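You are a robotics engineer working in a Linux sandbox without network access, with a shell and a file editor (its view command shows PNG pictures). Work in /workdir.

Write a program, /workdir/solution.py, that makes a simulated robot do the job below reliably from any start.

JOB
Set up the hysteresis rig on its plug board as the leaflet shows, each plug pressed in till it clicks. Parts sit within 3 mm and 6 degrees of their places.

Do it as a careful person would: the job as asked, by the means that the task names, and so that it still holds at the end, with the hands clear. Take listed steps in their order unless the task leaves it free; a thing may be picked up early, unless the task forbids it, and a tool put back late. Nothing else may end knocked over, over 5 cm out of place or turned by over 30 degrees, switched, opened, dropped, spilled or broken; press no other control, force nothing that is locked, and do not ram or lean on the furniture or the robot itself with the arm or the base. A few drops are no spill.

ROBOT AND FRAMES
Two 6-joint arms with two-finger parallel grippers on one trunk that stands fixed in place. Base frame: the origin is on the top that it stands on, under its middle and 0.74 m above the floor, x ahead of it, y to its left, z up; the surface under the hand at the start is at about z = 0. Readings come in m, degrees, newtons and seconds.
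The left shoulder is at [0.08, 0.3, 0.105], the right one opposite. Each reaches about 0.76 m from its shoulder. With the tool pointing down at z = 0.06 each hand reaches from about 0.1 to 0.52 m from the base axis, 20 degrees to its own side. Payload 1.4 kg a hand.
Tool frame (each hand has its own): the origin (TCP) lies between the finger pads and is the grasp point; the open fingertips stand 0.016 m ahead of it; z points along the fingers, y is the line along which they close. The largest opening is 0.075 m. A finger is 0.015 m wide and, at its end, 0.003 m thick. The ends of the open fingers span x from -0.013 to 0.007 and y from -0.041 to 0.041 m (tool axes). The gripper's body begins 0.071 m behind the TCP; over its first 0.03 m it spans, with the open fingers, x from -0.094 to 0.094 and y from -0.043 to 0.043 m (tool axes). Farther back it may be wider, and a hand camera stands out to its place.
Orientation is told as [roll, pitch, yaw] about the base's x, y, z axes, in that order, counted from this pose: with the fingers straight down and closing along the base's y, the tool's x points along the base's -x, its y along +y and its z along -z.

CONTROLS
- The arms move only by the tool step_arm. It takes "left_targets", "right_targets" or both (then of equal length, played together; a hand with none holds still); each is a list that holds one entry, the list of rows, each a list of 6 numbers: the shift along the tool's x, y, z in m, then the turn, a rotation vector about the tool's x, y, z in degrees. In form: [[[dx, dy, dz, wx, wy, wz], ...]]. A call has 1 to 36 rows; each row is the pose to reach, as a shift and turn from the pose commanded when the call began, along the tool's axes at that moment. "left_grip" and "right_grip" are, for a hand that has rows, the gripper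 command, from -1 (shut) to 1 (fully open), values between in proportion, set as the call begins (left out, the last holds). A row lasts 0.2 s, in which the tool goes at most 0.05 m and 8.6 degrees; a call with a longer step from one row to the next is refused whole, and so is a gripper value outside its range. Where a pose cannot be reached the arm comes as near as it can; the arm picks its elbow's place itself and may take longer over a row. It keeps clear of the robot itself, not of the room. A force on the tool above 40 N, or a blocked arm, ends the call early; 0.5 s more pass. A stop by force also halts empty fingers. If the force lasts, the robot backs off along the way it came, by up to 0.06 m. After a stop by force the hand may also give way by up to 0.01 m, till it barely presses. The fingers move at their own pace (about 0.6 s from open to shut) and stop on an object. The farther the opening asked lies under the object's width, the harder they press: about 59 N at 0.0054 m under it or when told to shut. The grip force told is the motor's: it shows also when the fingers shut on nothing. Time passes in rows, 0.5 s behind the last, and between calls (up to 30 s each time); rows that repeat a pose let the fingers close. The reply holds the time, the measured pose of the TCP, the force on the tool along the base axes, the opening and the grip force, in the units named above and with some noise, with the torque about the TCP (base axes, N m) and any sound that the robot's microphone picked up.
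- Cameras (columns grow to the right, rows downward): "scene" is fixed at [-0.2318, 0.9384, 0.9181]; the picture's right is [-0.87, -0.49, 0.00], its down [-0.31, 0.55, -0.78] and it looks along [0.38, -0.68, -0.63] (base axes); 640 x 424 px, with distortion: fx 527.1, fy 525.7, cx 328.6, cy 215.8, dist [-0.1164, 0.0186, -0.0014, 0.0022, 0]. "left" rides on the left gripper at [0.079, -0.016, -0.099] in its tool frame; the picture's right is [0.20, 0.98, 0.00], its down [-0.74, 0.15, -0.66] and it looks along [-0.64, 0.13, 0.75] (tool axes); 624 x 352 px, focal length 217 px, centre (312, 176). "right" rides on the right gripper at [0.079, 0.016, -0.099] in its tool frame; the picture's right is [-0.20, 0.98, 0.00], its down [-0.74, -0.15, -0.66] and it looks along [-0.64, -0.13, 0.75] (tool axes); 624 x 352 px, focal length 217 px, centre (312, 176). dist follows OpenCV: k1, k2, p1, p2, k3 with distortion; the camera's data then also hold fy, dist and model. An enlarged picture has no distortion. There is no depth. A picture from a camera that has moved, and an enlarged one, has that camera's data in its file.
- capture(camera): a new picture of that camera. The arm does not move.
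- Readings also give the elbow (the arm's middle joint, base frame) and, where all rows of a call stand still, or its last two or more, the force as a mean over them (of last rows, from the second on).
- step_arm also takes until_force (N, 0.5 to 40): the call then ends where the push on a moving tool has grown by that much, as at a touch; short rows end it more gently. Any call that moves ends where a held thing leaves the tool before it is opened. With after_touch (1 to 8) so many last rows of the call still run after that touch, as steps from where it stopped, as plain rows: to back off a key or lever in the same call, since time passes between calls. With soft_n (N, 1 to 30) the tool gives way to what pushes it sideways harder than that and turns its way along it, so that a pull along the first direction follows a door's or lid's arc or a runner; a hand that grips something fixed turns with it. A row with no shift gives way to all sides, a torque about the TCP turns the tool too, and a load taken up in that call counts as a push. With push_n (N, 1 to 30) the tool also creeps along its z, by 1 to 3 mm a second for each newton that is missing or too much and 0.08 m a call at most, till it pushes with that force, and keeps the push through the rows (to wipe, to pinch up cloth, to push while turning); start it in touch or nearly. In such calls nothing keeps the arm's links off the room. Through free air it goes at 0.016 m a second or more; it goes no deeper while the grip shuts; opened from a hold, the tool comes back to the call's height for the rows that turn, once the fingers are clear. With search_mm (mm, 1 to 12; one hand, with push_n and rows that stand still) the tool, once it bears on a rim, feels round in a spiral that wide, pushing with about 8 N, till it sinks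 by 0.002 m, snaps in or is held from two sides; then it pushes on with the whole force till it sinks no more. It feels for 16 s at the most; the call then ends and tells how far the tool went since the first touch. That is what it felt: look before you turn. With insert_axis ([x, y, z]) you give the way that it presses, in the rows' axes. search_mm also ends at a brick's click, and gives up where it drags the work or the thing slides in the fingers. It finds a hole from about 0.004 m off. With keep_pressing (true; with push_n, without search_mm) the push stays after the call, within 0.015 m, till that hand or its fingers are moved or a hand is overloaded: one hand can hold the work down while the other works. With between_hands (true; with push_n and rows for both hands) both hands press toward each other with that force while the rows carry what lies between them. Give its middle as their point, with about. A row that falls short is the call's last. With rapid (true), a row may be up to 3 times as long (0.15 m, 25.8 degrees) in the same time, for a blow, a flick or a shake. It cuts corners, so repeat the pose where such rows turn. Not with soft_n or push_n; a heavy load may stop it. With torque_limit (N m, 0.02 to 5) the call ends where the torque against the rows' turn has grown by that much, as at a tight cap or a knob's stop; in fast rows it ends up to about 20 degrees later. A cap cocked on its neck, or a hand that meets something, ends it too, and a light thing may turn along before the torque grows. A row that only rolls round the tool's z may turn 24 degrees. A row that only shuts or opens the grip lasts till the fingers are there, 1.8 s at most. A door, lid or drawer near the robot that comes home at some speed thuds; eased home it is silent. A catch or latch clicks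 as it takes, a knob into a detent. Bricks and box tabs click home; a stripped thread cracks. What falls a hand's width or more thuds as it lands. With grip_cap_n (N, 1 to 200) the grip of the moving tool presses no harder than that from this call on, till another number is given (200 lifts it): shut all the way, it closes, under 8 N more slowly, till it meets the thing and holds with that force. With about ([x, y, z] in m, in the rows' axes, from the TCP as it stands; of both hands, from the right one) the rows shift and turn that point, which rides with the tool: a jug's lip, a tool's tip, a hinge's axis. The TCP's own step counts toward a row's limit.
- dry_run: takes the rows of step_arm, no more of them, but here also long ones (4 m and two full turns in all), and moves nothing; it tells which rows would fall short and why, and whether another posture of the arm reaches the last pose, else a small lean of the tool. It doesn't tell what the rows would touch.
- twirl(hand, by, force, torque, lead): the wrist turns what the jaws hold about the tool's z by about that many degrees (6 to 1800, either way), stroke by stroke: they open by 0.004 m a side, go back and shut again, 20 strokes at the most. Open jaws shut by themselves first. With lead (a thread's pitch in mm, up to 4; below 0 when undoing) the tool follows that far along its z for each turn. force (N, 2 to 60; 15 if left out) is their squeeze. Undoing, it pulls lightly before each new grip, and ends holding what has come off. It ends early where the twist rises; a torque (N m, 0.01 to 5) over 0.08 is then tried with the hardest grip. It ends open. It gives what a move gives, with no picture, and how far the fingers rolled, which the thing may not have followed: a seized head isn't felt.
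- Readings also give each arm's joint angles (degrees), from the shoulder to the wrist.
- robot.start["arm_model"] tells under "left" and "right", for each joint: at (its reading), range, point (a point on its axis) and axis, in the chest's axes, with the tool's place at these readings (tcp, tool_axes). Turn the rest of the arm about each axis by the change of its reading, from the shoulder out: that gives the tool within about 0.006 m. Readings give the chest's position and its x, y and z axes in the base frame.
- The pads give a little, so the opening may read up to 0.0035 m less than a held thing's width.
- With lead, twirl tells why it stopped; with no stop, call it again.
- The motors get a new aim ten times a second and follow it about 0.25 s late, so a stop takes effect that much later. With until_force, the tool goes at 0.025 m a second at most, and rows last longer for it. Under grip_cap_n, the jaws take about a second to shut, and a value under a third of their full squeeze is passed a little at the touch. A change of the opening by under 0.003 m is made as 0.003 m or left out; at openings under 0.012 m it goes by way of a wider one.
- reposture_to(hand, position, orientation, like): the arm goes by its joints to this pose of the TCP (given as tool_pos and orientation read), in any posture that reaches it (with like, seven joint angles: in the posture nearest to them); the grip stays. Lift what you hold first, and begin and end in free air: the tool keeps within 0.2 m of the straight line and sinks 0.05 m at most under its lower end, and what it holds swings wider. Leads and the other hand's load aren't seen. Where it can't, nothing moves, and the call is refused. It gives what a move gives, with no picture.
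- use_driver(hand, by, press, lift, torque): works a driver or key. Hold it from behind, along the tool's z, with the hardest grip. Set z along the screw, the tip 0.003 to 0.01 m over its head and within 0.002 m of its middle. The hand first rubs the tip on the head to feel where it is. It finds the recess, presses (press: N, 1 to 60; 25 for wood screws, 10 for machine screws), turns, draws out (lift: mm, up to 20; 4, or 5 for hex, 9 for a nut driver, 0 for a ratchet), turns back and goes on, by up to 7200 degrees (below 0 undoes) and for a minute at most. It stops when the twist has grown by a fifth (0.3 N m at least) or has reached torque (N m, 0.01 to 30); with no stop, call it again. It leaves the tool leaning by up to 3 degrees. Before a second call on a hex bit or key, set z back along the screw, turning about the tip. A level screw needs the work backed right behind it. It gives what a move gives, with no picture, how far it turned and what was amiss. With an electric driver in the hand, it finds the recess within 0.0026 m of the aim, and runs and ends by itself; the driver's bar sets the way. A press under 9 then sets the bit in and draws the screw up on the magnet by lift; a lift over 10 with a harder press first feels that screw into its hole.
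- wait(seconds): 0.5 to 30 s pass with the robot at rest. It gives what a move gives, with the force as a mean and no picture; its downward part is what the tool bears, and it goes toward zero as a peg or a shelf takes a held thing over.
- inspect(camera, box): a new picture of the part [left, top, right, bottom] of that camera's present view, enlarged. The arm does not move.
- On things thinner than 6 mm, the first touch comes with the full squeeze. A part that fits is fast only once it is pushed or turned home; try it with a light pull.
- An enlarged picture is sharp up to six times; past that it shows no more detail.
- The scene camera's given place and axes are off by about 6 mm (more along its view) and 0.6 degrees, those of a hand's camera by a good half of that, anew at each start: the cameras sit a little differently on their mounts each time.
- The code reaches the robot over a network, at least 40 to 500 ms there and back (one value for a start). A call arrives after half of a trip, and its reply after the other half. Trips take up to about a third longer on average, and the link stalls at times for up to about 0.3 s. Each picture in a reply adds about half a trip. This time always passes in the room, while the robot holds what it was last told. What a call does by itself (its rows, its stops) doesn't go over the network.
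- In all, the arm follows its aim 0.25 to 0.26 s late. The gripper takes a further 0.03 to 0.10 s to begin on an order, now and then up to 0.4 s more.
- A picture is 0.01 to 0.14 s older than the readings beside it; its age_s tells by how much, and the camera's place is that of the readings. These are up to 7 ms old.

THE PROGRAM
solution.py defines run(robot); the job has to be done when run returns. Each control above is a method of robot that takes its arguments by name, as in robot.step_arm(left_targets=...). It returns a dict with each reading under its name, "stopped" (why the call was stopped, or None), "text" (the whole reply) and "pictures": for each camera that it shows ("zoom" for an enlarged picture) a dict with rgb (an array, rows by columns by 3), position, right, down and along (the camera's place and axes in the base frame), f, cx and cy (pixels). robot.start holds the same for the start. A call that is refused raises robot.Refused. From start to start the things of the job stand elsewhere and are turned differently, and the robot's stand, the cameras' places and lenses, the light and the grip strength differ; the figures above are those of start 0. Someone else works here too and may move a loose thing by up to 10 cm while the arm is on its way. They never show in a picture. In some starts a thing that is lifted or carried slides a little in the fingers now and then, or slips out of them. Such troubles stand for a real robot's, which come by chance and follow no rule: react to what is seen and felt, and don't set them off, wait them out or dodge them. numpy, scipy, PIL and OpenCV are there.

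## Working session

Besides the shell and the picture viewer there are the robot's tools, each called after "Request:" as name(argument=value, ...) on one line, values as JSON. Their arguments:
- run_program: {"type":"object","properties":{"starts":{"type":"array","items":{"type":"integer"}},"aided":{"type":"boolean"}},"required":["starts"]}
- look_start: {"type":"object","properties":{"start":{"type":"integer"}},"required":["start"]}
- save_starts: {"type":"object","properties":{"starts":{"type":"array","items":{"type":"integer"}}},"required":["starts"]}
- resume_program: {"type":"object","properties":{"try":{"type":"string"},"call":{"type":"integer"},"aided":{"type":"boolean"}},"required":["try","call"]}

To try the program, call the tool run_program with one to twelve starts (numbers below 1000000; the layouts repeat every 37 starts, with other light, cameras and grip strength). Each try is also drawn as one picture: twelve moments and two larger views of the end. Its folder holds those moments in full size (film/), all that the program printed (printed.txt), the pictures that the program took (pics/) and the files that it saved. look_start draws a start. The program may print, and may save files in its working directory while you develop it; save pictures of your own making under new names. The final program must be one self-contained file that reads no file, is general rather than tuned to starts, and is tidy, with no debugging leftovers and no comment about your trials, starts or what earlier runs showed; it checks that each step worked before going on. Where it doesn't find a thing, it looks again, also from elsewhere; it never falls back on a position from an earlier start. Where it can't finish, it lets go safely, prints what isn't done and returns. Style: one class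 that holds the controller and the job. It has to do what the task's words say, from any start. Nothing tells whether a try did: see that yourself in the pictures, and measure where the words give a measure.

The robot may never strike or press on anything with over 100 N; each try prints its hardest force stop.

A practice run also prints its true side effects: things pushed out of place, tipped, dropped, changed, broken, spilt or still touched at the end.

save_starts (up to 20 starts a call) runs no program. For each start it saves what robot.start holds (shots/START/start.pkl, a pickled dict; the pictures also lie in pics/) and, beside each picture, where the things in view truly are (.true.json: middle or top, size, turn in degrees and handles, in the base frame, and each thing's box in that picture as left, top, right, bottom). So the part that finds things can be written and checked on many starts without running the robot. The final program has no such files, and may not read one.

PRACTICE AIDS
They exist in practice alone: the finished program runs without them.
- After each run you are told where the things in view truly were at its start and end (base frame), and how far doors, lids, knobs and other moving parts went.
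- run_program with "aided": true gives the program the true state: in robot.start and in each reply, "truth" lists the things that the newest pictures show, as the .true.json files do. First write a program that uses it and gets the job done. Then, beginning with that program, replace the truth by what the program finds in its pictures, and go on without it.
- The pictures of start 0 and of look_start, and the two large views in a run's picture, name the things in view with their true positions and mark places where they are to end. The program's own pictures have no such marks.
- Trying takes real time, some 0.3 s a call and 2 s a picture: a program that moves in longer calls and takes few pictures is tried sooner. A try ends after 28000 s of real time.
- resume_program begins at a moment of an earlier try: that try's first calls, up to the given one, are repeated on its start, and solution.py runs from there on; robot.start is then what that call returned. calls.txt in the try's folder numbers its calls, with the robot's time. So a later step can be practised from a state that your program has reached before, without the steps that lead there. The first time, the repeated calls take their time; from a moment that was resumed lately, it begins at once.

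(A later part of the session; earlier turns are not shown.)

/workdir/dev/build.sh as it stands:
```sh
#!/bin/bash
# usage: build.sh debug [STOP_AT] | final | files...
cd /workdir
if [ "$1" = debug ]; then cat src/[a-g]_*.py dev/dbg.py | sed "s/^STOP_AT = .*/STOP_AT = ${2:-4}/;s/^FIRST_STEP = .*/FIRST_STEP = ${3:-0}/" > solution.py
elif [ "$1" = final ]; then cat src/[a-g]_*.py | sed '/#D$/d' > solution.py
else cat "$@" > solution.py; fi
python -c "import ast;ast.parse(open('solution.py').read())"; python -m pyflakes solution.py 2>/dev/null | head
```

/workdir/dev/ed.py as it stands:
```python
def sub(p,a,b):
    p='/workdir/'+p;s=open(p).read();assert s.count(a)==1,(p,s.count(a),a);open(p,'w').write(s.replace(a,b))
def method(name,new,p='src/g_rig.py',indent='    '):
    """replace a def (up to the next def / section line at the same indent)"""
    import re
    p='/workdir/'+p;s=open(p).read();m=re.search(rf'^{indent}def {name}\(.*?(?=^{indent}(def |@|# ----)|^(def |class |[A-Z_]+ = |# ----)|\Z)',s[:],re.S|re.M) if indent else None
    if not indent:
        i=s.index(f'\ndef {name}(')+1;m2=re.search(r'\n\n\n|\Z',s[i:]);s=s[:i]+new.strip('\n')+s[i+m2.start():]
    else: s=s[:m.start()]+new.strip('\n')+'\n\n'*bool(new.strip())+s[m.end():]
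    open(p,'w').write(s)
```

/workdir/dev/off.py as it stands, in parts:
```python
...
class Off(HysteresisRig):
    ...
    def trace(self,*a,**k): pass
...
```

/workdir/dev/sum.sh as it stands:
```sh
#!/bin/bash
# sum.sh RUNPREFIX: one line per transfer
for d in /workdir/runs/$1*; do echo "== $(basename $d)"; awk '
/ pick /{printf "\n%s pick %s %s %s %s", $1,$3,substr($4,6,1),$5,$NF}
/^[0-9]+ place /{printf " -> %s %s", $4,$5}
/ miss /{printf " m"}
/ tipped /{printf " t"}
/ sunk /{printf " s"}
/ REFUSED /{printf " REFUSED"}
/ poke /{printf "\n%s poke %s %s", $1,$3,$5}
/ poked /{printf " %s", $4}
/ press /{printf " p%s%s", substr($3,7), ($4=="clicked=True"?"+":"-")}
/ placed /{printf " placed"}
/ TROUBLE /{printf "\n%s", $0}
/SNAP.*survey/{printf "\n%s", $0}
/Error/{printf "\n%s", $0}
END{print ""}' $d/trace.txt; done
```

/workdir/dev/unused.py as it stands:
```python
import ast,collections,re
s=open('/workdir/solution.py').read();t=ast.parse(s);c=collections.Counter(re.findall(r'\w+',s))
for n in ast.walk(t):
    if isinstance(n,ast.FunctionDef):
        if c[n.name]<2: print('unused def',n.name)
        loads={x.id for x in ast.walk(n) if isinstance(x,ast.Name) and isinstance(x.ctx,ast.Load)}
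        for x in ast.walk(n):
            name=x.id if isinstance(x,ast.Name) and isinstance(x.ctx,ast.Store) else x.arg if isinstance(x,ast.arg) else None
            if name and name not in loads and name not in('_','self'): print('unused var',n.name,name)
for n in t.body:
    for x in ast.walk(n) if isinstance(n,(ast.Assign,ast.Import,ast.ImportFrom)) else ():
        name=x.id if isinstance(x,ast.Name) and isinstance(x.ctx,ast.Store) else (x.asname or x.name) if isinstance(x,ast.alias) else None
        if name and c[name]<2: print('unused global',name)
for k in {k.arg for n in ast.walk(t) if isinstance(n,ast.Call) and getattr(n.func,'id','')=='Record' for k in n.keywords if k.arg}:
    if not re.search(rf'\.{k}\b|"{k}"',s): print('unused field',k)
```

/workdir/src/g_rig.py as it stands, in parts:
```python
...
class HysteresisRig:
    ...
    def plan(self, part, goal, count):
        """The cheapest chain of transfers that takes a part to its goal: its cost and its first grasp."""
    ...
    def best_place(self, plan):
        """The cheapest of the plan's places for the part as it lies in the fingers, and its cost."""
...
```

```bash
cd /workdir; sed -n 420,900p src/g_rig.py
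```

```text
    def places_for(self, part, goal, maps, count):
        """The goal in every way round, and so many places where the part could be set down on its way."""
        places = [Record(pose=pose, on="board", goal=goal, extra=0) for pose in (self.ways_round(goal) if goal else ())]
        if count and goal and part.kind in SOCKETS:
            places += [Record(pose=seat @ turn(2, way), on=name, goal=None, extra=1)
                       for name, seat in plug_seats(self.slabs) for way in (0, 180)
                       if name == "block" and all(apart(seat, other.pose)[0] > 0.03 for other in self.standing(part))]
        if count:
            centre = self.tool(self.held.hand)[:3, 3] if self.held else middle_of(part)
            trials = [*self.stations.get(part.kind, []), *resting_places(part.kind, centre, 6 * count, self.rng)]
            places += [Record(pose=pose, on=None, goal=None, extra=0.5 + (pose[2, 3] > BOARD_TOP * MM and part.kind in SOCKETS))
                       for pose in on_free_ground(part.kind, np.maximum(maps.exact, maps.cloth), trials)[:count + 200]]
        return places

    def place_costs(self, maps, hand, kind, grasps, places, gap=FINGER_GAPS[1], strict=True):
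        """The cost of each place with each grasp; sockets have to be in the camera's view, and failures are shunned.

        Plans are strict about limits, so that they still hold when the part lies a little differently in the fingers.
        """
        poses, seated = np.array([place.pose for place in places]), np.array([place.on is not None for place in places])
        lifts = np.where(seated, ENTRY[kind] + 0.018, 0.03)
        costs = np.concatenate([handling_costs(maps, self.arms[hand], grasps, poses[i:i + 50], lifts[i:i + 50], gap, strict)
                                for i in range(0, len(poses), 50)])
        dip = camera_dip(poses, grasps)
        seeing = np.where(dip > (0.33 if strict else 0.28), 5 * np.maximum(0.62 - dip, 0), np.inf)
        costs += np.where(seated[:, None], seeing, 2.5 * np.maximum(0.45 - dip, 0))
        for failed in (tool for own, tool in self.shunned if own == hand):
            for i in np.flatnonzero(np.linalg.norm(poses[:, :3, 3] - failed[:3, 3], axis=1) < 0.09):
                tools = inverse(failed) @ poses[i] @ grasps.tool
                alike = (np.linalg.norm(tools[:, :3, 3], axis=1) < 0.02) & (np.trace(tools[:, :3, :3], axis1=1, axis2=2) > 2.85)
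                costs[i] += 2 * alike
        return costs

    def maps(self, part):
        """Height maps of everything but this part, with more and more room kept round the things."""
        exact = self.heights(part)
        return Record(exact=exact, tight=widened(exact, MM), roomy=widened(exact, 3 * MM), wide=widened(exact, 6 * MM),
                      cloth=self.cloth)

    def plan(self, part, goal, count):
        """The cheapest chain of transfers that takes a part to its goal: its cost and its first grasp."""
        maps, grasps = self.maps(part), GRASPS[part.kind]
        if not self.held:
            roomy, tight = (np.hstack([self.place_costs(maps, hand, part.kind, grasps, [part], gap)[0] for hand in HANDS])
                            for gap in FINGER_GAPS[1:])
            if tight.min() == roomy.min() == np.inf:
                return Record(cost=np.inf)
        places = self.places_for(part, goal, maps, count)
        costs = np.hstack([self.place_costs(maps, hand, part.kind, grasps, places) for hand in HANDS])
        arrived, holding = costs_to_go(costs, places)
        plan = Record(part=part, goal=goal, places=places, arrived=arrived, maps=maps)
        if self.held:
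            plan.cost = self.best_place(plan)[0]
            return plan
        totals = np.minimum(roomy, tight + 0.7) + holding
        hand, index = divmod(totals.argmin(), len(grasps.tool))
        plan.next = places[(costs[:, totals.argmin()] + arrived).argmin()]
        plan.cost, plan.hand, plan.grasp, plan.width = totals.min(), HANDS[hand], grasps.tool[index], grasps.width[index]
        return plan

    def best_place(self, plan):
        """The cheapest of the plan's places for the part as it lies in the fingers, and its cost."""
        held = self.held
        grasp = Record(outline=SHAPES[held.part.kind].outline, tool=held.grasp[None], width=np.array([held.width]),
                       cost=np.zeros(1))
        lowered = Record(**{**vars(plan.maps), "tight": plan.maps.tight - 1.5 * MM})
        roomy, tight = (self.place_costs(maps, held.hand, held.part.kind, grasp, plan.places, gap, False)[:, 0]
                        for maps, gap in zip((plan.maps, lowered), FINGER_GAPS[1:]))
        totals = np.minimum(roomy, tight + 0.7) + plan.arrived
        totals[[held.doubted and place.on is not None for place in plan.places]] = np.inf
        return totals.min(), plan.places[totals.argmin()]

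    def best_plan(self, goals):
        """A plan for one of these goals, or None; those farthest from the plug block's arm come first."""
        for goal in sorted(goals, key=lambda goal: -np.linalg.norm((self.slabs["board"] @ goal.pose)[:3, 3] - arm_root("right"))):
            parts = [part for part in ([self.held.part] if self.held else self.loose_parts()) if part.kind == goal.kind]
            best = Record(cost=np.inf)
            for count, good_enough in ((0, 5), (400, 10), (1600, np.inf)):
                best = min([best] + [self.plan(part, goal, count) for part in parts], key=lambda plan: plan.cost)
                if best.cost < good_enough:
                    useful = [place.pose for place, cost in zip(best.places, best.arrived) if not place.on and cost < best.cost]
                    self.stations = {goal.kind: useful[-200:]}
                    return best
        return None

    def finger_gap(self, heights, hand, tool, width):
        """The widest gap beside a part that the fingers have room for."""
        gaps = [gap for gap in FINGER_GAPS if headroom(heights, carry(tool, gripper_points(hand, width + 2 * gap))) > 0]
        return max(gaps, default=FINGER_GAPS[-1])

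    # ------------------------------------------------------------ handling

    def pick(self, plan):
        """Takes the part up; returns False if it lies so differently that a new plan is needed."""
        hand, part, grasp = plan.hand, plan.part, plan.grasp
        planned = part.pose @ grasp
        gap = self.finger_gap(plan.maps.roomy, hand, planned, plan.width)
        gap = max(gap, min(self.finger_gap(plan.maps.tight, hand, planned, plan.width), FINGER_GAPS[1]))
        self.trace("pick", part.kind, hand=hand, cost=plan.cost, tool=planned, width=plan.width, gap=gap, on=part.on)  #D
        self.shunned.append((hand, planned))
        self.travel(hand, joints_for(self.arms[hand], planned @ shift(z=-BACK_OFF)), plan.width + 2 * gap)
        tool = self.sight(hand, part) @ grasp
        distance, angle = apart(planned, tool)
        if distance > 8 * MM or angle > 12:
            self.shunned.pop()
            return False
        self.way_out[hand] = tool @ shift(z=-BACK_OFF)
        self.line(hand, tool @ shift(z=-0.026))
        tool = self.sight(hand, part, again=True) @ grasp
        self.line(hand, tool @ shift(z=-0.022))
        self.line(hand, tool, 0.008, touching=True)
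        if np.linalg.norm(self.read[hand][:3, 3] - self.aim[hand][:3, 3]) > 5 * MM:
            raise RuntimeError(f"the fingers do not get round the {NAMES[part.kind]}")
        measured = between_pads(inverse(self.sight(hand, part, again=True)) @ self.tool(hand), grasp)
        self.set_fingers(hand, 0)
        if abs(self.width[hand] + MM - plan.width) > 3.5 * MM:
            self.set_fingers(hand, min(plan.width, self.width[hand] + 0.02) + 2 * gap)
            raise RuntimeError(f"the fingers do not shut squarely on the {NAMES[part.kind]}")
        self.held = Record(hand=hand, part=part, grasp=measured, planned=grasp, width=plan.width, origin=tool,
                           troubles=0, doubted=False)
        self.way_out[hand], part.on = shift(z=ENTRY[part.kind] + 0.018 if part.on else 0.03) @ tool, None
        self.leave(hand)
        self.look_at_held()
        self.shunned.pop()
        return True

    def bring(self, pose, pace=0.02, **options):
        """Moves the held part straight to a pose."""
        self.line(self.held.hand, pose @ self.held.grasp, pace, **options)

    def release(self, pose, heights):
        """Lets the part go where it is and draws the hand back."""
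        held = self.held
        tool = pose @ held.grasp
        self.set_fingers(held.hand, held.width + 2 * self.finger_gap(heights, held.hand, self.tool(held.hand), held.width))
        self.held, self.way_out[held.hand] = None, tool @ shift(z=-BACK_OFF)
        self.leave(held.hand)

    def set_down(self, place, heights):
        """Sets the held part down on flat ground."""
        hand, part, pose = self.held.hand, self.held.part, place.pose
        self.travel(hand, joints_for(self.arms[hand], shift(z=0.03) @ pose @ self.held.grasp))
        self.look_at_held()
        self.way_out[hand] = shift(z=0.03) @ pose @ self.held.grasp
        self.bring(shift(z=6 * MM) @ pose)
        for depth in (1.5 * MM, 3.5 * MM):
            self.bring(shift(z=-depth) @ pose, 0.004, touching=True)
            if self.lag(hand) > MM:
                break
        if self.lag(hand) > 6.5 * MM:
            raise RuntimeError(f"something is in the way of the {NAMES[part.kind]}")
        pose = shift(z=self.lag(hand) - depth) @ pose
        self.bring(pose, touching=True)
        part.pose = place.pose
        self.release(pose, heights)

    def sight_target(self, place, seat):
        """Where the hand sees the held part's seat; the part is measured in the same view."""
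        hand, kind = self.held.hand, self.held.part.kind
        point = (self.slabs[place.on] @ seat @ shift(z=ENTRY[kind] / 2))[:3, 3]
        view = self.look(hand, point, 0.11 if kind in SOCKETS else 0.16)
        self.sight_held(view)
        slab = self.sight_slab(view, place.on)
        if kind in SOCKETS or kind == "core":
            return slab @ seat
        core = next(part for part in self.parts if part.kind == "core")
        change = slab @ inverse(self.slabs["board"])
        obstacles = placed(solids_of(self.slabs, self.standing(core)), change) + self.load_solids(hand)
        pose = slab @ CORE_SEAT
        found = refit(view, SHAPES["core"], pose, pose, (0.6, 0.6, 0.2), (0.5, 0.15, 0.6), obstacles, self.rng)
        self.trace_fit(view, "core", slab @ CORE_SEAT, found, obstacles)  #D
        return (found.pose @ inverse(CORE_SEAT) if found.score > 0.4 else slab) @ seat

    def line_up(self, place, seat):
        """Hovers with the part just over its seat till two looks agree; returns the seat as the hand sees it."""
        hand, hover = self.held.hand, shift(z=ENTRY[self.held.part.kind] + 5 * MM)
        target = self.sight_target(place, seat)
        for _ in range(4):
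            before = target @ self.held.grasp
            self.ease_to(hand, target @ hover @ self.held.grasp)
            target = self.sight_target(place, seat)
            distance, angle = apart(before, target @ self.held.grasp)
            self.trace("line up", distance=distance / MM, angle=angle)  #D
            if distance < 2 * MM and angle < 1.5:
                break
        return target

    def lower(self, target, heights):
        """Lowers the part by these heights over its seat; returns where it went in, or None if it is held up."""
        hand = self.held.hand
        for index, height in enumerate(heights):
            self.bring(target @ shift(z=height), 0.005, touching=True)
            self.trace("feel", height=height / MM, lag=self.lag(hand) / MM)  #D
            if self.lag(hand) > (1.6 * BLOCKED if index else BLOCKED):
                return None
            target = shift(*0.5 * (self.read[hand] - self.aim[hand])[:2, 3]) @ target
        return target

    def dab_in(self, place, seat):
        """Dabs the plug at its socket till it sinks in; each miss is looked at and tells where to try next."""
        hand, pins = self.held.hand, ENTRY["link"]
        misses, drift = [], np.zeros(3)
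        for dab in range(MOST_DABS):
            if dab % 6 == 0:
                target = self.line_up(place, seat)
            aimed = likeliest_socket(self.held.grasp[:3, 1], misses, self.rng)
            x, y, yaw = aimed - drift
            spot = target @ shift(x * MM, y * MM) @ turn(2, yaw)
            self.ease_to(hand, spot @ shift(z=pins + 4 * MM) @ self.held.grasp, touching=True)
            entered = self.lower(spot, [pins - 7 * MM])
            if entered is not None:
                return entered
            self.bear(hand, spot @ shift(z=pins - 5 * MM) @ self.held.grasp, 9)
            reached = inverse(self.sight_target(place, seat)) @ self.tool(hand) @ inverse(self.held.grasp) @ shift(z=-pins)
            self.trace("miss" if reached[2, 3] > -4 * MM else "sunk", aimed=aimed, at=offset_of(reached), off=twist_of(reached)[2:5] / (MM, DEG, DEG))  #D
            if reached[2, 3] < -4 * MM:
                return shift(*((self.tool(hand) @ inverse(self.held.grasp))[:2, 3] - spot[:2, 3]) / 2) @ spot
            stray = offset_of(reached) - aimed
            misses += [aimed + stray] + [aimed] * bool(misfit(stray) > 1.5)
            drift += 0.3 * np.clip(stray, -1.5, 1.5)
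            rising = spot @ np.array([shift(z=pins), shift(z=pins + 8 * MM)]) @ self.held.grasp
            self.follow(hand, joints_for(self.arms[hand], rising), 0.02, touching=True)
        return None

    def slide_in(self, place, seat):
        """Tips the part into its close-fitting seat, by one corner after another till it sinks in."""
        hand, kind = self.held.hand, self.held.part.kind
        heights, points, first = self.heights(), gripper_points(hand, self.width[hand]), ENTRY[kind] - 7 * MM

        def way(signs):
            return tipped_way(self.arms[hand], kind, target, self.held.grasp, signs)

        def room(signs):
            joints = way(signs)
            clear = arm_is_clear(heights, self.arms[hand], np.nan_to_num(joints[:2]), points).all()
            return joint_room(joints).min() if clear else -1

        target = self.sight_target(place, seat)
        corners = sorted(itertools.product((-1, 1), repeat=2), key=room, reverse=True)
        for signs in ([signs for signs in corners if room(signs) > 1] * MOST_TIPS)[:MOST_TIPS]:
            self.follow(hand, way(signs)[:1], 0.02, touching=True)
            for _ in range(2):
                target = self.sight_target(place, seat)
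                self.ease_to(hand, true_tool(self.arms[hand], way(signs)[0]))
            for joints in way(signs)[1:]:
                self.follow(hand, [joints], 0.006, touching=True)
            entered = self.lower(target, np.linspace(first, 0, 1 + int(np.ceil(first / 0.011 - 0.01))))
            self.trace("tipped", signs=signs, room=room(signs), entered=entered is not None)  #D
            if entered is not None:
                return entered
            self.bring(target @ shift(z=ENTRY[kind] + 0.01), 0.008, touching=True)
        return None

    def press(self, hand, tool):
        """Presses down at this pose, harder and harder, till a plug clicks, and eases off again."""
        for force in range(8, 37, 4):
            if not self.clicked and self.reply[hand + "_force"][2] < 31:
                self.bear(hand, shift(z=PROUD) @ tool, force)
                last = force  #D
        self.trace("press", depth=locals().get("last", 0), clicked=self.clicked, force=self.reply[hand + "_force"], off=dd(tool, self.tool(hand)))  #D
        self.follow(hand, [joints_for(self.arms[hand], tool)], 0.012, touching=True)

    def touch(self, hand, part, poke):
        """Brings the shut fingertips just over a part; returns the pose in which they touch it."""
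        self.trace("poke", part.kind, hand=hand, tool=part.pose @ poke)  #D
        self.shunned.append((hand, part.pose @ poke))
        self.travel(hand, joints_for(self.arms[hand], part.pose @ poke @ shift(z=-BACK_OFF)))
        self.way_out[hand] = part.pose @ poke @ shift(z=-BACK_OFF)
        tool = self.sight(hand, part) @ poke
        self.line(hand, shift(z=0.014) @ tool, **self.grip(hand, 0))
        self.line(hand, shift(z=2 * MM) @ tool, 0.008, touching=True)
        return tool

    def lift_off(self, hand, tool):
        self.line(hand, shift(z=0.014) @ tool, touching=True)
        self.line(hand, self.way_out.pop(hand), **self.grip(hand, LOOKING))

    def press_home(self, goal):
        """Presses a plug that stands in its socket with the shut fingertips, as nearly from above as an arm can."""
        plug, maps = goal.part, self.maps(goal.part)
        costs = np.array([self.place_costs(maps, hand, plug.kind, POKES, [plug], 0)[0] for hand in HANDS])
        if costs.min() == np.inf:
            raise RuntimeError(f"no way to press the {NAMES[plug.kind]}")
        hand, self.clicked = HANDS[costs.min(1).argmin()], False
        tool = self.touch(hand, plug, POKES.tool[costs.min(0).argmin()])
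        self.press(hand, shift(z=-self.height_of(goal)) @ tool)
        self.lift_off(hand, tool)
        self.sight(hand, plug)
        self.trace("poked", clicked=self.clicked, height=self.height_of(goal) / MM)  #D
        goal.home = self.clicked or self.height_of(goal) < 0.4 * PROUD
        if not goal.home:
            raise RuntimeError(f"the {NAMES[plug.kind]} does not click")

    def drag(self, part):
        """Draws a part that no hand can get round, with the shut fingertips on its top, to where it can be taken."""
        kind, around, over = part.kind, self.maps(part), self.maps(None)
        body, outline = carry(part.pose, SHAPES[kind].solids[0].corners), carry(part.pose, SHAPES[kind].outline)
        top = shift(*body.mean(0)[:2], body[:, 2].max() - PLUG_TOP)
        moves = [move for move in DRAGS
                 if headroom(around.exact, outline + np.linspace(0, move[:3, 3], 6)[1:, None]).min() > -2 * MM]
        ends, tops = ([Record(pose=move @ pose, on=None) for move in (np.eye(4), *moves)]
                      for pose in (part.pose, shift(z=4 * MM) @ top))
        taking = np.hstack([self.place_costs(around, hand, kind, GRASPS[kind], ends, FINGER_GAPS[0]) for hand in HANDS])
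        touching = np.array([self.place_costs(over, hand, kind, POKES, tops, 0) for hand in HANDS])
        costs = (touching[:, :1] + touching - logsumexp(-taking, axis=1)[:, None])[:, 1:]
        if not np.isfinite(costs).any():
            return
        side, move, poke = np.unravel_index(costs.argmin(), costs.shape)
        hand, move = HANDS[side], moves[move]
        tool = self.touch(hand, part, inverse(part.pose) @ top @ POKES.tool[poke])
        self.bear(hand, tool, 6)
        self.bear(hand, move @ tool, 6)
        self.trace("dragged", move=move, force=self.reply[hand + "_force"], off=dd(move @ tool, self.tool(hand)))  #D
        part.pose, self.way_out[hand] = move @ part.pose, move @ self.way_out[hand]
        self.lift_off(hand, move @ tool)

    def height_of(self, goal):
        """How far a goal's part was last seen to stand above its place."""
        return (inverse(self.slabs["board"] @ goal.pose) @ goal.part.pose)[2, 3]

    def insert(self, place, heights):
        """Puts the held part into a socket, into the cradle or onto the core; if it will not go in, it stays held."""
        hand, part = self.held.hand, self.held.part
        seat, above = inverse(self.slabs[place.on]) @ place.pose, shift(z=ENTRY[part.kind] + 0.018)
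        self.shunned.append((hand, place.pose @ self.held.grasp))
        self.travel(hand, joints_for(self.arms[hand], place.pose @ above @ self.held.grasp))
        self.way_out[hand], self.clicked = place.pose @ above @ self.held.grasp, False
        target = (self.dab_in if part.kind in SOCKETS else self.slide_in)(place, seat)
        clicks = place.goal is not None and part.kind in SOCKETS
        if target is not None and clicks:
            self.press(hand, target @ self.held.grasp)
        elif target is not None:
            self.bring(target @ shift(z=-1.5 * MM), 0.004, touching=True)
        if target is None or self.lag(hand) > 9 * MM:
            self.trace("REFUSED", part.kind, lag=self.lag(hand) / MM)  #D
            self.held.doubted = True
            return self.leave(hand)
        self.shunned.pop()
        part.pose, part.on = self.slabs[place.on] @ seat, place.on
        if clicks:
            place.goal.part, place.goal.home = part, self.clicked
        self.release(target, heights)
        if not clicks:
            self.sight(hand, part)
            self.claim(part)
        self.trace("placed", part.kind, on=place.on, goal=place.goal and place.goal.home, clicked=self.clicked, miss=twist_of(inverse(self.slabs[place.on] @ seat) @ part.pose) / (MM, MM, MM, DEG, DEG, DEG))  #D

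    def transfer(self, goals):
        """Brings a part to one of these goals, or one station nearer to it."""
        if self.held and (self.held.troubles > 1 or all(goal.kind != self.held.part.kind for goal in goals)):
            self.put_away()
            raise RuntimeError("a part had to be put aside")
        plan = self.best_plan(goals)
        if plan and not self.held:
            if not self.pick(plan):
                return
            if self.best_place(plan)[0] > plan.cost:
                self.shunned.append((plan.hand, plan.next.pose @ plan.grasp))
                plan = self.best_plan([plan.goal])
        if not plan:
            stuck = [part for part in self.loose_parts() if any(goal.kind == part.kind for goal in goals)]
            if stuck and not self.held:
                self.drag(stuck[self.rng.integers(len(stuck))])
            raise RuntimeError("there was no way to bring the " + " or the ".join(sorted({NAMES[goal.kind] for goal in goals})))
        cost, place = self.best_place(plan)
        self.trace("place", plan.part.kind, cost=cost, on=place.on, goal=place.goal is not None, pose=place.pose, tool=place.pose @ self.held.grasp)  #D
        (self.insert if place.on else self.set_down)(place, plan.maps.roomy)

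    def put_away(self):
        """Sets the held part down on free ground by feel, however it lies in the fingers."""
        hand, part = self.held.hand, self.held.part
        maps = self.maps(part)
        places = self.places_for(part, None, maps, 1500)
        cost, place = self.best_place(Record(places=places, arrived=np.array([3 * place.extra for place in places]), maps=maps))
        tool = place.pose @ self.held.grasp if cost < np.inf else self.held.origin
        self.travel(hand, joints_for(self.arms[hand], shift(z=0.03) @ tool))
        self.way_out[hand] = shift(z=0.03) @ tool
        for height in np.arange(0.022, -0.009, -0.002):
            self.line(hand, shift(z=height) @ tool, touching=True)
            if self.lag(hand) > 3 * MM or self.reply[hand + "_force"][2] > 8:
                break
        part.pose = self.tool(hand) @ inverse(self.held.grasp)
        self.release(part.pose, maps.tight)

    # ------------------------------------------------------------ the job

    def recover(self):
        """Gets both hands out of where they are, and notes whether the part is still held."""
        if self.held:
            self.held.troubles += 1
            self.set_fingers(self.held.hand, 0)
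            if self.width[self.held.hand] < 0.006:
                self.parts = self.standing()
                self.held = None
        for hand in HANDS:
            self.leave(hand)

    def advance(self):
        """Does the next thing that the leaflet asks for; returns False once everything is seen to be in place."""
        for step in self.steps:
            undone = [goal for goal in step if not goal.home]
            standing = [goal for goal in undone if goal.part]
            if standing and not self.held:
                self.press_home(standing[0])
            elif undone:
                self.transfer([goal for goal in undone if not goal.part])
            if undone:
                return True
        self.check_goals(self.look_around((self.slabs["board"] @ shift(z=0.05))[:3, 3], 3, 0.3))
        if not all(goal.home for goal in self.goals()):
            raise RuntimeError("a part has left its place")
        return False

    def work(self):
        troubles, surveyed = 0, False
        for _ in range(MOST_TRANSFERS):
            try:
                if not surveyed:
                    self.recover()
                    self.survey()
                    surveyed = True
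                if not self.advance():
                    break
            except Exception as trouble:
                print("Looking again:", trouble)
                self.trace("TROUBLE", str(trouble), "" if type(trouble) is RuntimeError else traceback.format_exc())  #D
                troubles, surveyed = troubles + 1, False
                if troubles >= MOST_TROUBLES:
                    break
        self.finish()

    def finish(self):
        """Lets go of what is held, takes the hands clear and tells what is not done."""
        self.attempt(self.recover)
        if self.held:
            self.attempt(self.put_away)
        for hand in HANDS:
            self.attempt(self.park, hand)
        undone = [NAMES[goal.kind] for goal in self.goals() if not goal.home]
        print("Not in place: " + ", ".join(undone) if undone else "The hysteresis rig is set up.")

    def attempt(self, action, *arguments):
        try:
            action(*arguments)
        except Exception as trouble:
            print("While taking the hands clear:", trouble)


def run(robot):
    HysteresisRig(robot).work()
```

```bash
cd /workdir; export OMP_NUM_THREADS=1; python - <<'E'
exec(open('/workdir/dev/ed.py').read())
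sub('src/g_rig.py','''        cost, place = self.best_place(plan)
        self.trace("place", plan.part.kind, cost=cost, on''','''        place = self.best_place(plan)[1]
        self.trace("place", plan.part.kind, cost=self.best_place(plan)[0], on''')
E
bash dev/build.sh final; python dev/unused.py; bash dev/build.sh debug 6 0; python -c "import ast;ast.parse(open('solution.py').read());print('ok')"; df -h . | tail -1; du -sh runs
```

```text
unused def run
unused def __init__
ok
/dev/vda        252G  7.2G   75G   9% /
5.7G	runs
```

Request:
run_program(starts=[41,45,51,60,58,61,56,50])

```text
start 41: the program ran to its end; ended at 1224 s after 798 calls; force stops 0; side effects: none; picture: runs/042_start41/film.png
truly, at the start (base frame, m): plug board middle [0.38, 0.049, 0.019], turned -89.0 degrees; ferrite core middle [0.453, 0.346, 0.043], turned 61.0 degrees; red coil middle [0.356, 0.342, 0.028], turned -126.0 degrees; blue coil middle [0.359, 0.418, 0.028], turned -121.0 degrees; ferrite yoke middle [0.256, 0.36, 0.022], turned 56.0 degrees; fuse plug middle [0.322, -0.369, 0.021], turned 74.0 degrees; yellow resistor plug middle [0.202, -0.271, 0.009], turned -162.0 degrees; orange resistor plug middle [0.433, -0.137, 0.013], turned 91.0 degrees; capacitor plug middle [0.355, -0.188, 0.027], turned -90.0 degrees; link plug middle [0.289, -0.188, 0.027], turned -90.0 degrees; link plug middle [0.289, -0.292, 0.027], turned -90.0 degrees; link plug middle [0.287, -0.139, 0.016], turned 80.0 degrees; link plug middle [0.448, -0.329, 0.027], turned 85.0 degrees; link plug middle [0.421, -0.292, 0.027], turned -90.0 degrees; coil board middle [0.359, 0.347, 0.004], turned -100.0 degrees; plug block middle [0.355, -0.24, 0.01], turned -90.0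 degrees
truly, at the end (base frame, m): plug board middle [0.38, 0.049, 0.019], turned -89.0 degrees; ferrite core middle [0.419, 0.05, 0.061], turned -89.0 degrees; red coil middle [0.418, 0.084, 0.066], turned 91.0 degrees; blue coil middle [0.42, 0.016, 0.066], turned -179.0 degrees; ferrite yoke middle [0.42, 0.049, 0.103], turned -89.0 degrees; fuse plug middle [0.416, 0.19, 0.033], turned -89.0 degrees; yellow resistor plug middle [0.324, 0.168, 0.033], turned -89.0 degrees; orange resistor plug middle [0.423, -0.09, 0.033], turned 91.0 degrees; capacitor plug middle [0.33, -0.072, 0.034], turned -89.0 degrees; link plug middle [0.422, -0.042, 0.033], turned -89.0 degrees; link plug middle [0.326, 0.108, 0.033], turned -89.0 degrees; link plug middle [0.417, 0.142, 0.033], turned -89.0 degrees; link plug middle [0.329, -0.012, 0.033], turned -89.0 degrees; link plug middle [0.327, 0.048, 0.033], turned -89.0 degrees; yellow lens cloth middle [0.28, -0.532, 0.022], its own corners [[0.246, -0.451, 0.001], [0.237, -0.524, 0.018], [0.296, -0.665, 0.001], [0.249, -0.548, 0.028]], 18% lying open; coil board middle [0.359, 0.346, 0.004], turned -100.0 degrees
Looking again: the link plug is not where it was
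Looking again: the fuse plug is not where it was
Looking again: something is in the way of the orange resistor plug
The hysteresis rig is set up.
done 13 cpu 191

start 45: the program ran to its end; ended at 901 s after 528 calls; force stops 0; side effects: none; picture: runs/042_start45/film.png
truly, at the start (base frame, m): plug board middle [0.315, 0.054, 0.019], turned -6.0 degrees; ferrite core middle [0.356, 0.394, 0.043], turned 64.0 degrees; red coil middle [0.343, 0.255, 0.026], turned -70.0 degrees; blue coil middle [0.451, 0.445, 0.025], turned -81.0 degrees; ferrite yoke middle [0.268, 0.384, 0.022], turned 148.0 degrees; fuse plug middle [0.491, -0.296, 0.009], turned -20.0 degrees; yellow resistor plug middle [0.289, -0.24, 0.027], turned -90.0 degrees; orange resistor plug middle [0.421, -0.188, 0.027], turned -90.0 degrees; capacitor plug middle [0.355, -0.188, 0.027], turned -90.0 degrees; link plug middle [0.481, -0.241, 0.009], turned 120.0 degrees; link plug middle [0.413, -0.344, 0.009], turned -37.0 degrees; link plug middle [0.355, -0.24, 0.027], turned -90.0 degrees; link plug middle [0.421, -0.24, 0.027], turned -90.0 degrees; link plug middle [0.421, -0.292, 0.027], turned -90.0 degrees; plug block middle [0.355, -0.24, 0.01], turned -90.0 degrees; coil board middle [0.351, 0.35, 0.004], turned -93.0 degrees
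truly, at the end (base frame, m): plug board middle [0.315, 0.054, 0.019], turned -6.0 degrees; ferrite core middle [0.32, 0.094, 0.061], turned -6.0 degrees; red coil middle [0.286, 0.097, 0.066], turned -96.0 degrees; blue coil middle [0.354, 0.091, 0.066], turned -96.0 degrees; ferrite yoke middle [0.32, 0.093, 0.103], turned 175.0 degrees; fuse plug middle [0.18, 0.107, 0.034], turned -6.0 degrees; yellow resistor plug middle [0.191, 0.013, 0.033], turned 174.0 degrees; orange resistor plug middle [0.459, 0.08, 0.033], turned 174.0 degrees; capacitor plug middle [0.43, -0.009, 0.033], turned 174.0 degrees; link plug middle [0.251, 0.008, 0.033], turned 174.0 degrees; link plug middle [0.31, 0.002, 0.033], turned 174.0 degrees; link plug middle [0.411, 0.085, 0.033], turned -6.0 degrees; link plug middle [0.37, -0.003, 0.033], turned 174.0 degrees; link plug middle [0.228, 0.102, 0.033], turned 174.0 degrees; yellow lens cloth middle [0.28, -0.532, 0.022], its own corners [[0.246, -0.451, 0.001], [0.237, -0.524, 0.018], [0.296, -0.665, 0.001], [0.249, -0.548, 0.028]], 18% lying open; coil board middle [0.351, 0.349, 0.004], turned -93.0 degrees
The hysteresis rig is set up.
done 13 cpu 202

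start 51: the program ran to its end; ended at 1309 s after 842 calls; force stops 0; side effects: none; picture: runs/042_start51/film.png
truly, at the start (base frame, m): plug board middle [0.27, 0.031, 0.019], turned -6.0 degrees; ferrite core middle [0.387, 0.277, 0.043], turned -51.0 degrees; red coil middle [0.234, 0.19, 0.025], turned 123.0 degrees; blue coil middle [0.278, 0.342, 0.028], turned -80.0 degrees; ferrite yoke middle [0.196, 0.297, 0.022], turned 97.0 degrees; fuse plug middle [0.275, -0.415, 0.009], turned 54.0 degrees; yellow resistor plug middle [0.409, -0.168, 0.009], turned -46.0 degrees; orange resistor plug middle [0.371, -0.238, 0.027], turned -90.0 degrees; capacitor plug middle [0.384, -0.42, 0.009], turned -27.0 degrees; link plug middle [0.155, -0.349, 0.009], turned 76.0 degrees; link plug middle [0.239, -0.342, 0.027], turned -90.0 degrees; link plug middle [0.225, -0.165, 0.009], turned -125.0 degrees; link plug middle [0.371, -0.29, 0.027], turned -90.0 degrees; link plug middle [0.371, -0.342, 0.027], turned -90.0 degrees; plug block middle [0.305, -0.29, 0.01], turned -90.0 degrees; coil board middle [0.281, 0.299, 0.004], turned -80.0 degrees
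truly, at the end (base frame, m): plug board middle [0.27, 0.031, 0.019], turned -6.0 degrees; ferrite core middle [0.275, 0.072, 0.061], turned -6.0 degrees; red coil middle [0.241, 0.075, 0.066], turned 84.0 degrees; blue coil middle [0.309, 0.068, 0.066], turned -96.0 degrees; ferrite yoke middle [0.275, 0.071, 0.103], turned 174.0 degrees; fuse plug middle [0.135, 0.085, 0.033], turned -6.0 degrees; yellow resistor plug middle [0.146, -0.009, 0.034], turned -6.0 degrees; orange resistor plug middle [0.414, 0.057, 0.033], turned -6.0 degrees; capacitor plug middle [0.385, -0.033, 0.033], turned -6.0 degrees; link plug middle [0.205, -0.015, 0.034], turned 174.0 degrees; link plug middle [0.183, 0.08, 0.033], turned -6.0 degrees; link plug middle [0.265, -0.021, 0.034], turned 174.0 degrees; link plug middle [0.366, 0.062, 0.033], turned -6.0 degrees; link plug middle [0.325, -0.027, 0.033], turned 174.0 degrees; blue t-shirt middle [0.237, 0.573, 0.044], its own corners (two of the hem, then the upper outer ends) [[0.143, 0.564, 0.003], [0.247, 0.591, 0.002], [0.156, 0.444, 0.012], [0.168, 0.632, 0.001]], the middle of its top edge [0.347, 0.54, 0.005], 12% lying open; coil board middle [0.281, 0.299, 0.004], turned -80.0 degrees
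Looking again: the arm fell short
The hysteresis rig is set up.
done 13 cpu 224

start 60: the program ran to its end; ended at 890 s after 567 calls; force stops 0; side effects: none; picture: runs/042_start60/film.png
truly, at the start (base frame, m): plug board middle [0.257, 0.011, 0.019], turned 162.0 degrees; ferrite core middle [0.404, 0.362, 0.043], turned -104.0 degrees; red coil middle [0.301, 0.276, 0.028], turned -167.0 degrees; blue coil middle [0.306, 0.373, 0.028], turned -27.0 degrees; ferrite yoke middle [0.314, 0.206, 0.022], turned -11.0 degrees; fuse plug middle [0.172, -0.386, 0.009], turned -88.0 degrees; yellow resistor plug middle [0.31, -0.176, 0.009], turned 113.0 degrees; orange resistor plug middle [0.373, -0.256, 0.027], turned -94.0 degrees; capacitor plug middle [0.379, -0.185, 0.009], turned -56.0 degrees; link plug middle [0.241, -0.247, 0.027], turned -94.0 degrees; link plug middle [0.443, -0.36, 0.009], turned 98.0 degrees; link plug middle [0.213, -0.185, 0.009], turned 2.0 degrees; link plug middle [0.369, -0.308, 0.027], turned -94.0 degrees; link plug middle [0.366, -0.359, 0.027], turned -94.0 degrees; coil board middle [0.314, 0.29, 0.004], turned -86.0 degrees; plug block middle [0.303, -0.303, 0.01], turned -94.0 degrees
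truly, at the end (base frame, m): plug board middle [0.257, 0.01, 0.019], turned 162.0 degrees; ferrite core middle [0.246, -0.027, 0.061], turned 162.0 degrees; red coil middle [0.278, -0.037, 0.066], turned 72.0 degrees; blue coil middle [0.213, -0.017, 0.066], turned 162.0 degrees; ferrite yoke middle [0.245, -0.028, 0.103], turned -18.0 degrees; fuse plug middle [0.378, -0.071, 0.033], turned 162.0 degrees; yellow resistor plug middle [0.388, 0.024, 0.034], turned 162.0 degrees; orange resistor plug middle [0.111, 0.014, 0.034], turned -18.0 degrees; capacitor plug middle [0.159, 0.096, 0.034], turned -18.0 degrees; link plug middle [0.216, 0.078, 0.034], turned -18.0 degrees; link plug middle [0.157, 0.0, 0.033], turned -18.0 degrees; link plug middle [0.333, -0.056, 0.033], turned 162.0 degrees; link plug middle [0.273, 0.06, 0.033], turned -18.0 degrees; link plug middle [0.33, 0.041, 0.034], turned 162.0 degrees; blue t-shirt middle [0.237, 0.573, 0.044], its own corners (two of the hem, then the upper outer ends) [[0.143, 0.564, 0.003], [0.247, 0.591, 0.002], [0.156, 0.444, 0.012], [0.168, 0.632, 0.001]], the middle of its top edge [0.347, 0.54, 0.005], 12% lying open; yellow lens cloth middle [0.23, -0.582, 0.022], its own corners [[0.196, -0.501, 0.001], [0.187, -0.574, 0.018], [0.246, -0.715, 0.001], [0.199, -0.598, 0.028]], 18% lying open
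The hysteresis rig is set up.
done 13 cpu 189

start 58: the program ran to its end; ended at 986 s after 640 calls; force stops 0; side effects: none; picture: runs/042_start58/film.png
truly, at the start (base frame, m): plug board middle [0.282, 0.107, 0.019], turned -91.0 degrees; ferrite core middle [0.341, 0.33, 0.043], turned -131.0 degrees; red coil middle [0.222, 0.37, 0.028], turned 53.0 degrees; blue coil middle [0.278, 0.458, 0.028], turned -75.0 degrees; ferrite yoke middle [0.154, 0.478, 0.014], turned 28.0 degrees; fuse plug middle [0.255, -0.242, 0.027], turned -90.0 degrees; yellow resistor plug middle [0.128, -0.174, 0.009], turned 153.0 degrees; orange resistor plug middle [0.321, -0.138, 0.027], turned -90.0 degrees; capacitor plug middle [0.255, -0.138, 0.027], turned -90.0 degrees; link plug middle [0.189, -0.138, 0.027], turned -90.0 degrees; link plug middle [0.189, -0.242, 0.027], turned -90.0 degrees; link plug middle [0.317, -0.323, 0.009], turned -121.0 degrees; link plug middle [0.164, -0.086, 0.009], turned -179.0 degrees; link plug middle [0.321, -0.242, 0.027], turned -90.0 degrees; coil board middle [0.255, 0.39, 0.004], turned -90.0 degrees; plug block middle [0.255, -0.19, 0.01], turned -90.0 degrees
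truly, at the end (base frame, m): plug board middle [0.282, 0.107, 0.019], turned -91.0 degrees; ferrite core middle [0.323, 0.105, 0.061], turned 89.0 degrees; red coil middle [0.324, 0.139, 0.066], turned -91.0 degrees; blue coil middle [0.322, 0.071, 0.066], turned 89.0 degrees; ferrite yoke middle [0.322, 0.105, 0.103], turned 89.0 degrees; fuse plug middle [0.325, 0.246, 0.033], turned 89.0 degrees; yellow resistor plug middle [0.233, 0.228, 0.033], turned 89.0 degrees; orange resistor plug middle [0.318, -0.034, 0.034], turned -91.0 degrees; capacitor plug middle [0.227, -0.012, 0.034], turned -91.0 degrees; link plug middle [0.325, 0.198, 0.034], turned -91.0 degrees; link plug middle [0.23, 0.108, 0.034], turned -91.0 degrees; link plug middle [0.32, 0.014, 0.034], turned 89.0 degrees; link plug middle [0.228, 0.048, 0.033], turned -91.0 degrees; link plug middle [0.232, 0.168, 0.033], turned -91.0 degrees; yellow lens cloth middle [0.18, -0.482, 0.022], its own corners [[0.146, -0.401, 0.001], [0.137, -0.474, 0.018], [0.196, -0.615, 0.001], [0.149, -0.498, 0.028]], 18% lying open; coil board middle [0.255, 0.39, 0.004], turned -90.0 degrees
Looking again: there is no free way
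The hysteresis rig is set up.
done 13 cpu 192

start 61: the program ran to its end; ended at 829 s after 539 calls; force stops 0; side effects: none; picture: runs/042_start61/film.png
truly, at the start (base frame, m): plug board middle [0.271, -0.022, 0.019], turned 3.0 degrees; ferrite core middle [0.376, 0.152, 0.043], turned -4.0 degrees; red coil middle [0.404, 0.319, 0.024], turned -130.0 degrees; blue coil middle [0.234, 0.268, 0.028], turned 105.0 degrees; ferrite yoke middle [0.196, 0.147, 0.017], turned 149.0 degrees; fuse plug middle [0.149, -0.327, 0.009], turned 158.0 degrees; yellow resistor plug middle [0.283, -0.467, 0.009], turned -106.0 degrees; orange resistor plug middle [0.371, -0.288, 0.027], turned -90.0 degrees; capacitor plug middle [0.305, -0.288, 0.027], turned -90.0 degrees; link plug middle [0.239, -0.288, 0.027], turned -90.0 degrees; link plug middle [0.419, -0.468, 0.009], turned -175.0 degrees; link plug middle [0.305, -0.34, 0.027], turned -90.0 degrees; link plug middle [0.371, -0.34, 0.027], turned -90.0 degrees; link plug middle [0.371, -0.392, 0.027], turned -90.0 degrees; plug block middle [0.305, -0.34, 0.01], turned -90.0 degrees; hysteresis rig leaflet middle [0.563, -0.224, 0.133], turned -91.0 degrees
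truly, at the end (base frame, m): plug board middle [0.271, -0.022, 0.019], turned 3.0 degrees; ferrite core middle [0.269, 0.018, 0.061], turned 3.0 degrees; red coil middle [0.235, 0.016, 0.066], turned 93.0 degrees; blue coil middle [0.303, 0.019, 0.066], turned 93.0 degrees; ferrite yoke middle [0.269, 0.018, 0.103], turned 2.0 degrees; fuse plug middle [0.129, 0.011, 0.034], turned 3.0 degrees; yellow resistor plug middle [0.154, -0.08, 0.034], turned 3.0 degrees; orange resistor plug middle [0.409, 0.025, 0.034], turned 3.0 degrees; capacitor plug middle [0.393, -0.068, 0.034], turned -177.0 degrees; link plug middle [0.361, 0.023, 0.034], turned -177.0 degrees; link plug middle [0.214, -0.077, 0.034], turned -177.0 degrees; link plug middle [0.274, -0.074, 0.034], turned 3.0 degrees; link plug middle [0.333, -0.071, 0.034], turned -177.0 degrees; link plug middle [0.177, 0.014, 0.034], turned -177.0 degrees; blue t-shirt middle [0.237, 0.523, 0.044], its own corners (two of the hem, then the upper outer ends) [[0.143, 0.514, 0.003], [0.247, 0.541, 0.002], [0.156, 0.394, 0.012], [0.168, 0.582, 0.001]], the middle of its top edge [0.347, 0.49, 0.005], 12% lying open; plug block middle [0.305, -0.339, 0.01], turned -90.0 degrees
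The hysteresis rig is set up.
done 13 cpu 131

start 56: the program ran to its end; ended at 943 s after 583 calls; force stops 0; side effects: none; picture: runs/042_start56/film.png
truly, at the start (base frame, m): plug board middle [0.263, 0.034, 0.019], turned -23.0 degrees; ferrite core middle [0.363, 0.378, 0.043], turned -68.0 degrees; red coil middle [0.328, 0.297, 0.028], turned -96.0 degrees; blue coil middle [0.216, 0.389, 0.026], turned -59.0 degrees; ferrite yoke middle [0.242, 0.282, 0.019], turned -86.0 degrees; fuse plug middle [0.382, -0.356, 0.009], turned 58.0 degrees; yellow resistor plug middle [0.281, -0.363, 0.009], turned 72.0 degrees; orange resistor plug middle [0.439, -0.254, 0.009], turned 1.0 degrees; capacitor plug middle [0.305, -0.188, 0.027], turned -90.0 degrees; link plug middle [0.32, -0.119, 0.009], turned 138.0 degrees; link plug middle [0.157, -0.263, 0.009], turned 50.0 degrees; link plug middle [0.179, -0.171, 0.009], turned 89.0 degrees; link plug middle [0.371, -0.24, 0.027], turned -90.0 degrees; link plug middle [0.371, -0.292, 0.027], turned -90.0 degrees; coil board middle [0.327, 0.34, 0.004], turned -96.0 degrees; plug block middle [0.305, -0.24, 0.01], turned -90.0 degrees
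truly, at the end (base frame, m): plug board middle [0.263, 0.034, 0.019], turned -23.0 degrees; ferrite core middle [0.279, 0.071, 0.061], turned -23.0 degrees; red coil middle [0.247, 0.084, 0.066], turned 157.0 degrees; blue coil middle [0.31, 0.059, 0.066], turned 67.0 degrees; ferrite yoke middle [0.279, 0.071, 0.103], turned -23.0 degrees; fuse plug middle [0.149, 0.125, 0.033], turned -23.0 degrees; yellow resistor plug middle [0.132, 0.032, 0.033], turned -23.0 degrees; orange resistor plug middle [0.407, 0.017, 0.033], turned 157.0 degrees; capacitor plug middle [0.353, -0.061, 0.034], turned -23.0 degrees; link plug middle [0.243, -0.014, 0.033], turned 157.0 degrees; link plug middle [0.187, 0.009, 0.034], turned -23.0 degrees; link plug middle [0.298, -0.037, 0.034], turned 157.0 degrees; link plug middle [0.193, 0.106, 0.034], turned -23.0 degrees; link plug middle [0.363, 0.035, 0.033], turned 157.0 degrees; yellow lens cloth middle [0.23, -0.532, 0.022], its own corners [[0.196, -0.451, 0.001], [0.187, -0.524, 0.018], [0.246, -0.665, 0.001], [0.199, -0.548, 0.028]], 18% lying open; coil board middle [0.328, 0.34, 0.004], turned -96.0 degrees
The hysteresis rig is set up.
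done 13 cpu 247

start 50: the program ran to its end; ended at 815 s after 526 calls; force stops 0; side effects: none; picture: runs/042_start50/film.png
truly, at the start (base frame, m): plug board middle [0.325, -0.05, 0.019], turned -90.0 degrees; ferrite core middle [0.449, 0.164, 0.01], turned 74.0 degrees; red coil middle [0.393, 0.261, 0.028], turned -109.0 degrees; blue coil middle [0.386, 0.336, 0.025], turned 86.0 degrees; ferrite yoke middle [0.192, 0.232, 0.019], turned 55.0 degrees; fuse plug middle [0.305, -0.392, 0.027], turned -90.0 degrees; yellow resistor plug middle [0.257, -0.475, 0.009], turned -113.0 degrees; orange resistor plug middle [0.371, -0.288, 0.027], turned -90.0 degrees; capacitor plug middle [0.428, -0.251, 0.009], turned -100.0 degrees; link plug middle [0.239, -0.288, 0.027], turned -90.0 degrees; link plug middle [0.282, -0.237, 0.013], turned 90.0 degrees; link plug middle [0.305, -0.34, 0.027], turned -90.0 degrees; link plug middle [0.371, -0.34, 0.027], turned -90.0 degrees; link plug middle [0.371, -0.392, 0.027], turned -90.0 degrees; plug block middle [0.305, -0.34, 0.01], turned -90.0 degrees; hysteresis rig leaflet middle [0.575, -0.272, 0.133], turned -89.0 degrees
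truly, at the end (base frame, m): plug board middle [0.325, -0.05, 0.019], turned -90.0 degrees; ferrite core middle [0.364, -0.051, 0.061], turned 90.0 degrees; red coil middle [0.365, -0.017, 0.066], turned 180.0 degrees; blue coil middle [0.364, -0.085, 0.066], turned -90.0 degrees; ferrite yoke middle [0.365, -0.05, 0.103], turned 90.0 degrees; yellow resistor plug middle [0.273, 0.07, 0.033], turned -90.0 degrees; orange resistor plug middle [0.364, -0.19, 0.034], turned -90.0 degrees; capacitor plug middle [0.273, -0.17, 0.033], turned -90.0 degrees; link plug middle [0.365, -0.142, 0.033], turned -90.0 degrees; link plug middle [0.273, -0.11, 0.034], turned 90.0 degrees; link plug middle [0.273, 0.01, 0.034], turned -90.0 degrees; link plug middle [0.365, 0.042, 0.034], turned -90.0 degrees; link plug middle [0.273, -0.05, 0.033], turned -90.0 degrees; blue t-shirt middle [0.237, 0.523, 0.044], its own corners (two of the hem, then the upper outer ends) [[0.143, 0.514, 0.003], [0.247, 0.541, 0.002], [0.156, 0.394, 0.012], [0.168, 0.582, 0.001]], the middle of its top edge [0.347, 0.49, 0.005], 12% lying open; plug block middle [0.305, -0.34, 0.01], turned -90.0 degrees; yellow lens cloth middle [0.23, -0.632, 0.022], its own corners [[0.196, -0.551, 0.001], [0.187, -0.624, 0.018], [0.246, -0.765, 0.001], [0.199, -0.648, 0.028]], 18% lying open
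The hysteresis rig is set up.
done 13 cpu 160
```

```bash
cd /workdir; ls runs/042_start50 runs/042_start50/film | head -40; ls viz | head -50; bash dev/sum.sh 042_start50 | tail -30
```

```text
runs/042_start50:
calls.txt
film
film.png
log.pkl
pics
printed.txt
snap_0.z
snap_116.z
snap_126.z
snap_143.z
snap_153.z
snap_165.z
snap_175.z
snap_187.z
snap_197.z
snap_216.z
snap_226.z
snap_240.z
snap_257.z
snap_267.z
snap_279.z
snap_289.z
snap_303.z
snap_313.z
snap_324.z
snap_341.z
snap_351.z
snap_363.z
snap_381.z
snap_400.z
snap_410.z
snap_428.z
snap_439.z
snap_460.z
snap_470.z
snap_491.z
snap_502.z
snap_89.z
snap_99.z
a.png
b.png
cm.png
f.png
g.png
m0.png
m1.png
== 042_start50

0 SNAP 0 survey
142 pick link r cost=2.37 on=block -> cost=1.03 on=board m p16+ placed
184 pick link r cost=2.3 on=block -> cost=1 on=board m p16+ placed
217 pick link r cost=2.3 on=block -> cost=1 on=board p16+ placed
244 pick link r cost=2.3 on=block -> cost=1 on=board p16+ placed
270 pick link r cost=3.26 on=None -> cost=1.23 on=board m s p16+ placed
307 pick white r cost=2.52 on=block -> cost=1.05 on=board p16+ placed
341 pick yellow r cost=12 on=None -> cost=10.1 on=None
378 pick yellow r cost=8.59 on=None -> cost=4.97 on=block s placed
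414 pick yellow r cost=2.32 on=block -> cost=1.01 on=board p16+ placed
450 pick orange r cost=2.3 on=block -> cost=1 on=board p12+ placed
475 pick green r cost=9.93 on=None -> cost=7.93 on=None
505 pick green r cost=5.73 on=None -> cost=1.99 on=board p16+ placed
541 pick core l cost=12.6 on=None -> cost=9.77 on=None
580 pick core r cost=8.27 on=None -> cost=4.51 on=None
618 pick core r cost=2.62 on=None -> cost=1.01 on=board t placed
652 pick red l cost=3.96 on=None -> cost=2.15 on=board t placed
700 pick blue l cost=4.16 on=None -> cost=2.13 on=board t placed
748 pick yoke r cost=3.1 on=None -> cost=1.56 on=board t placed
```

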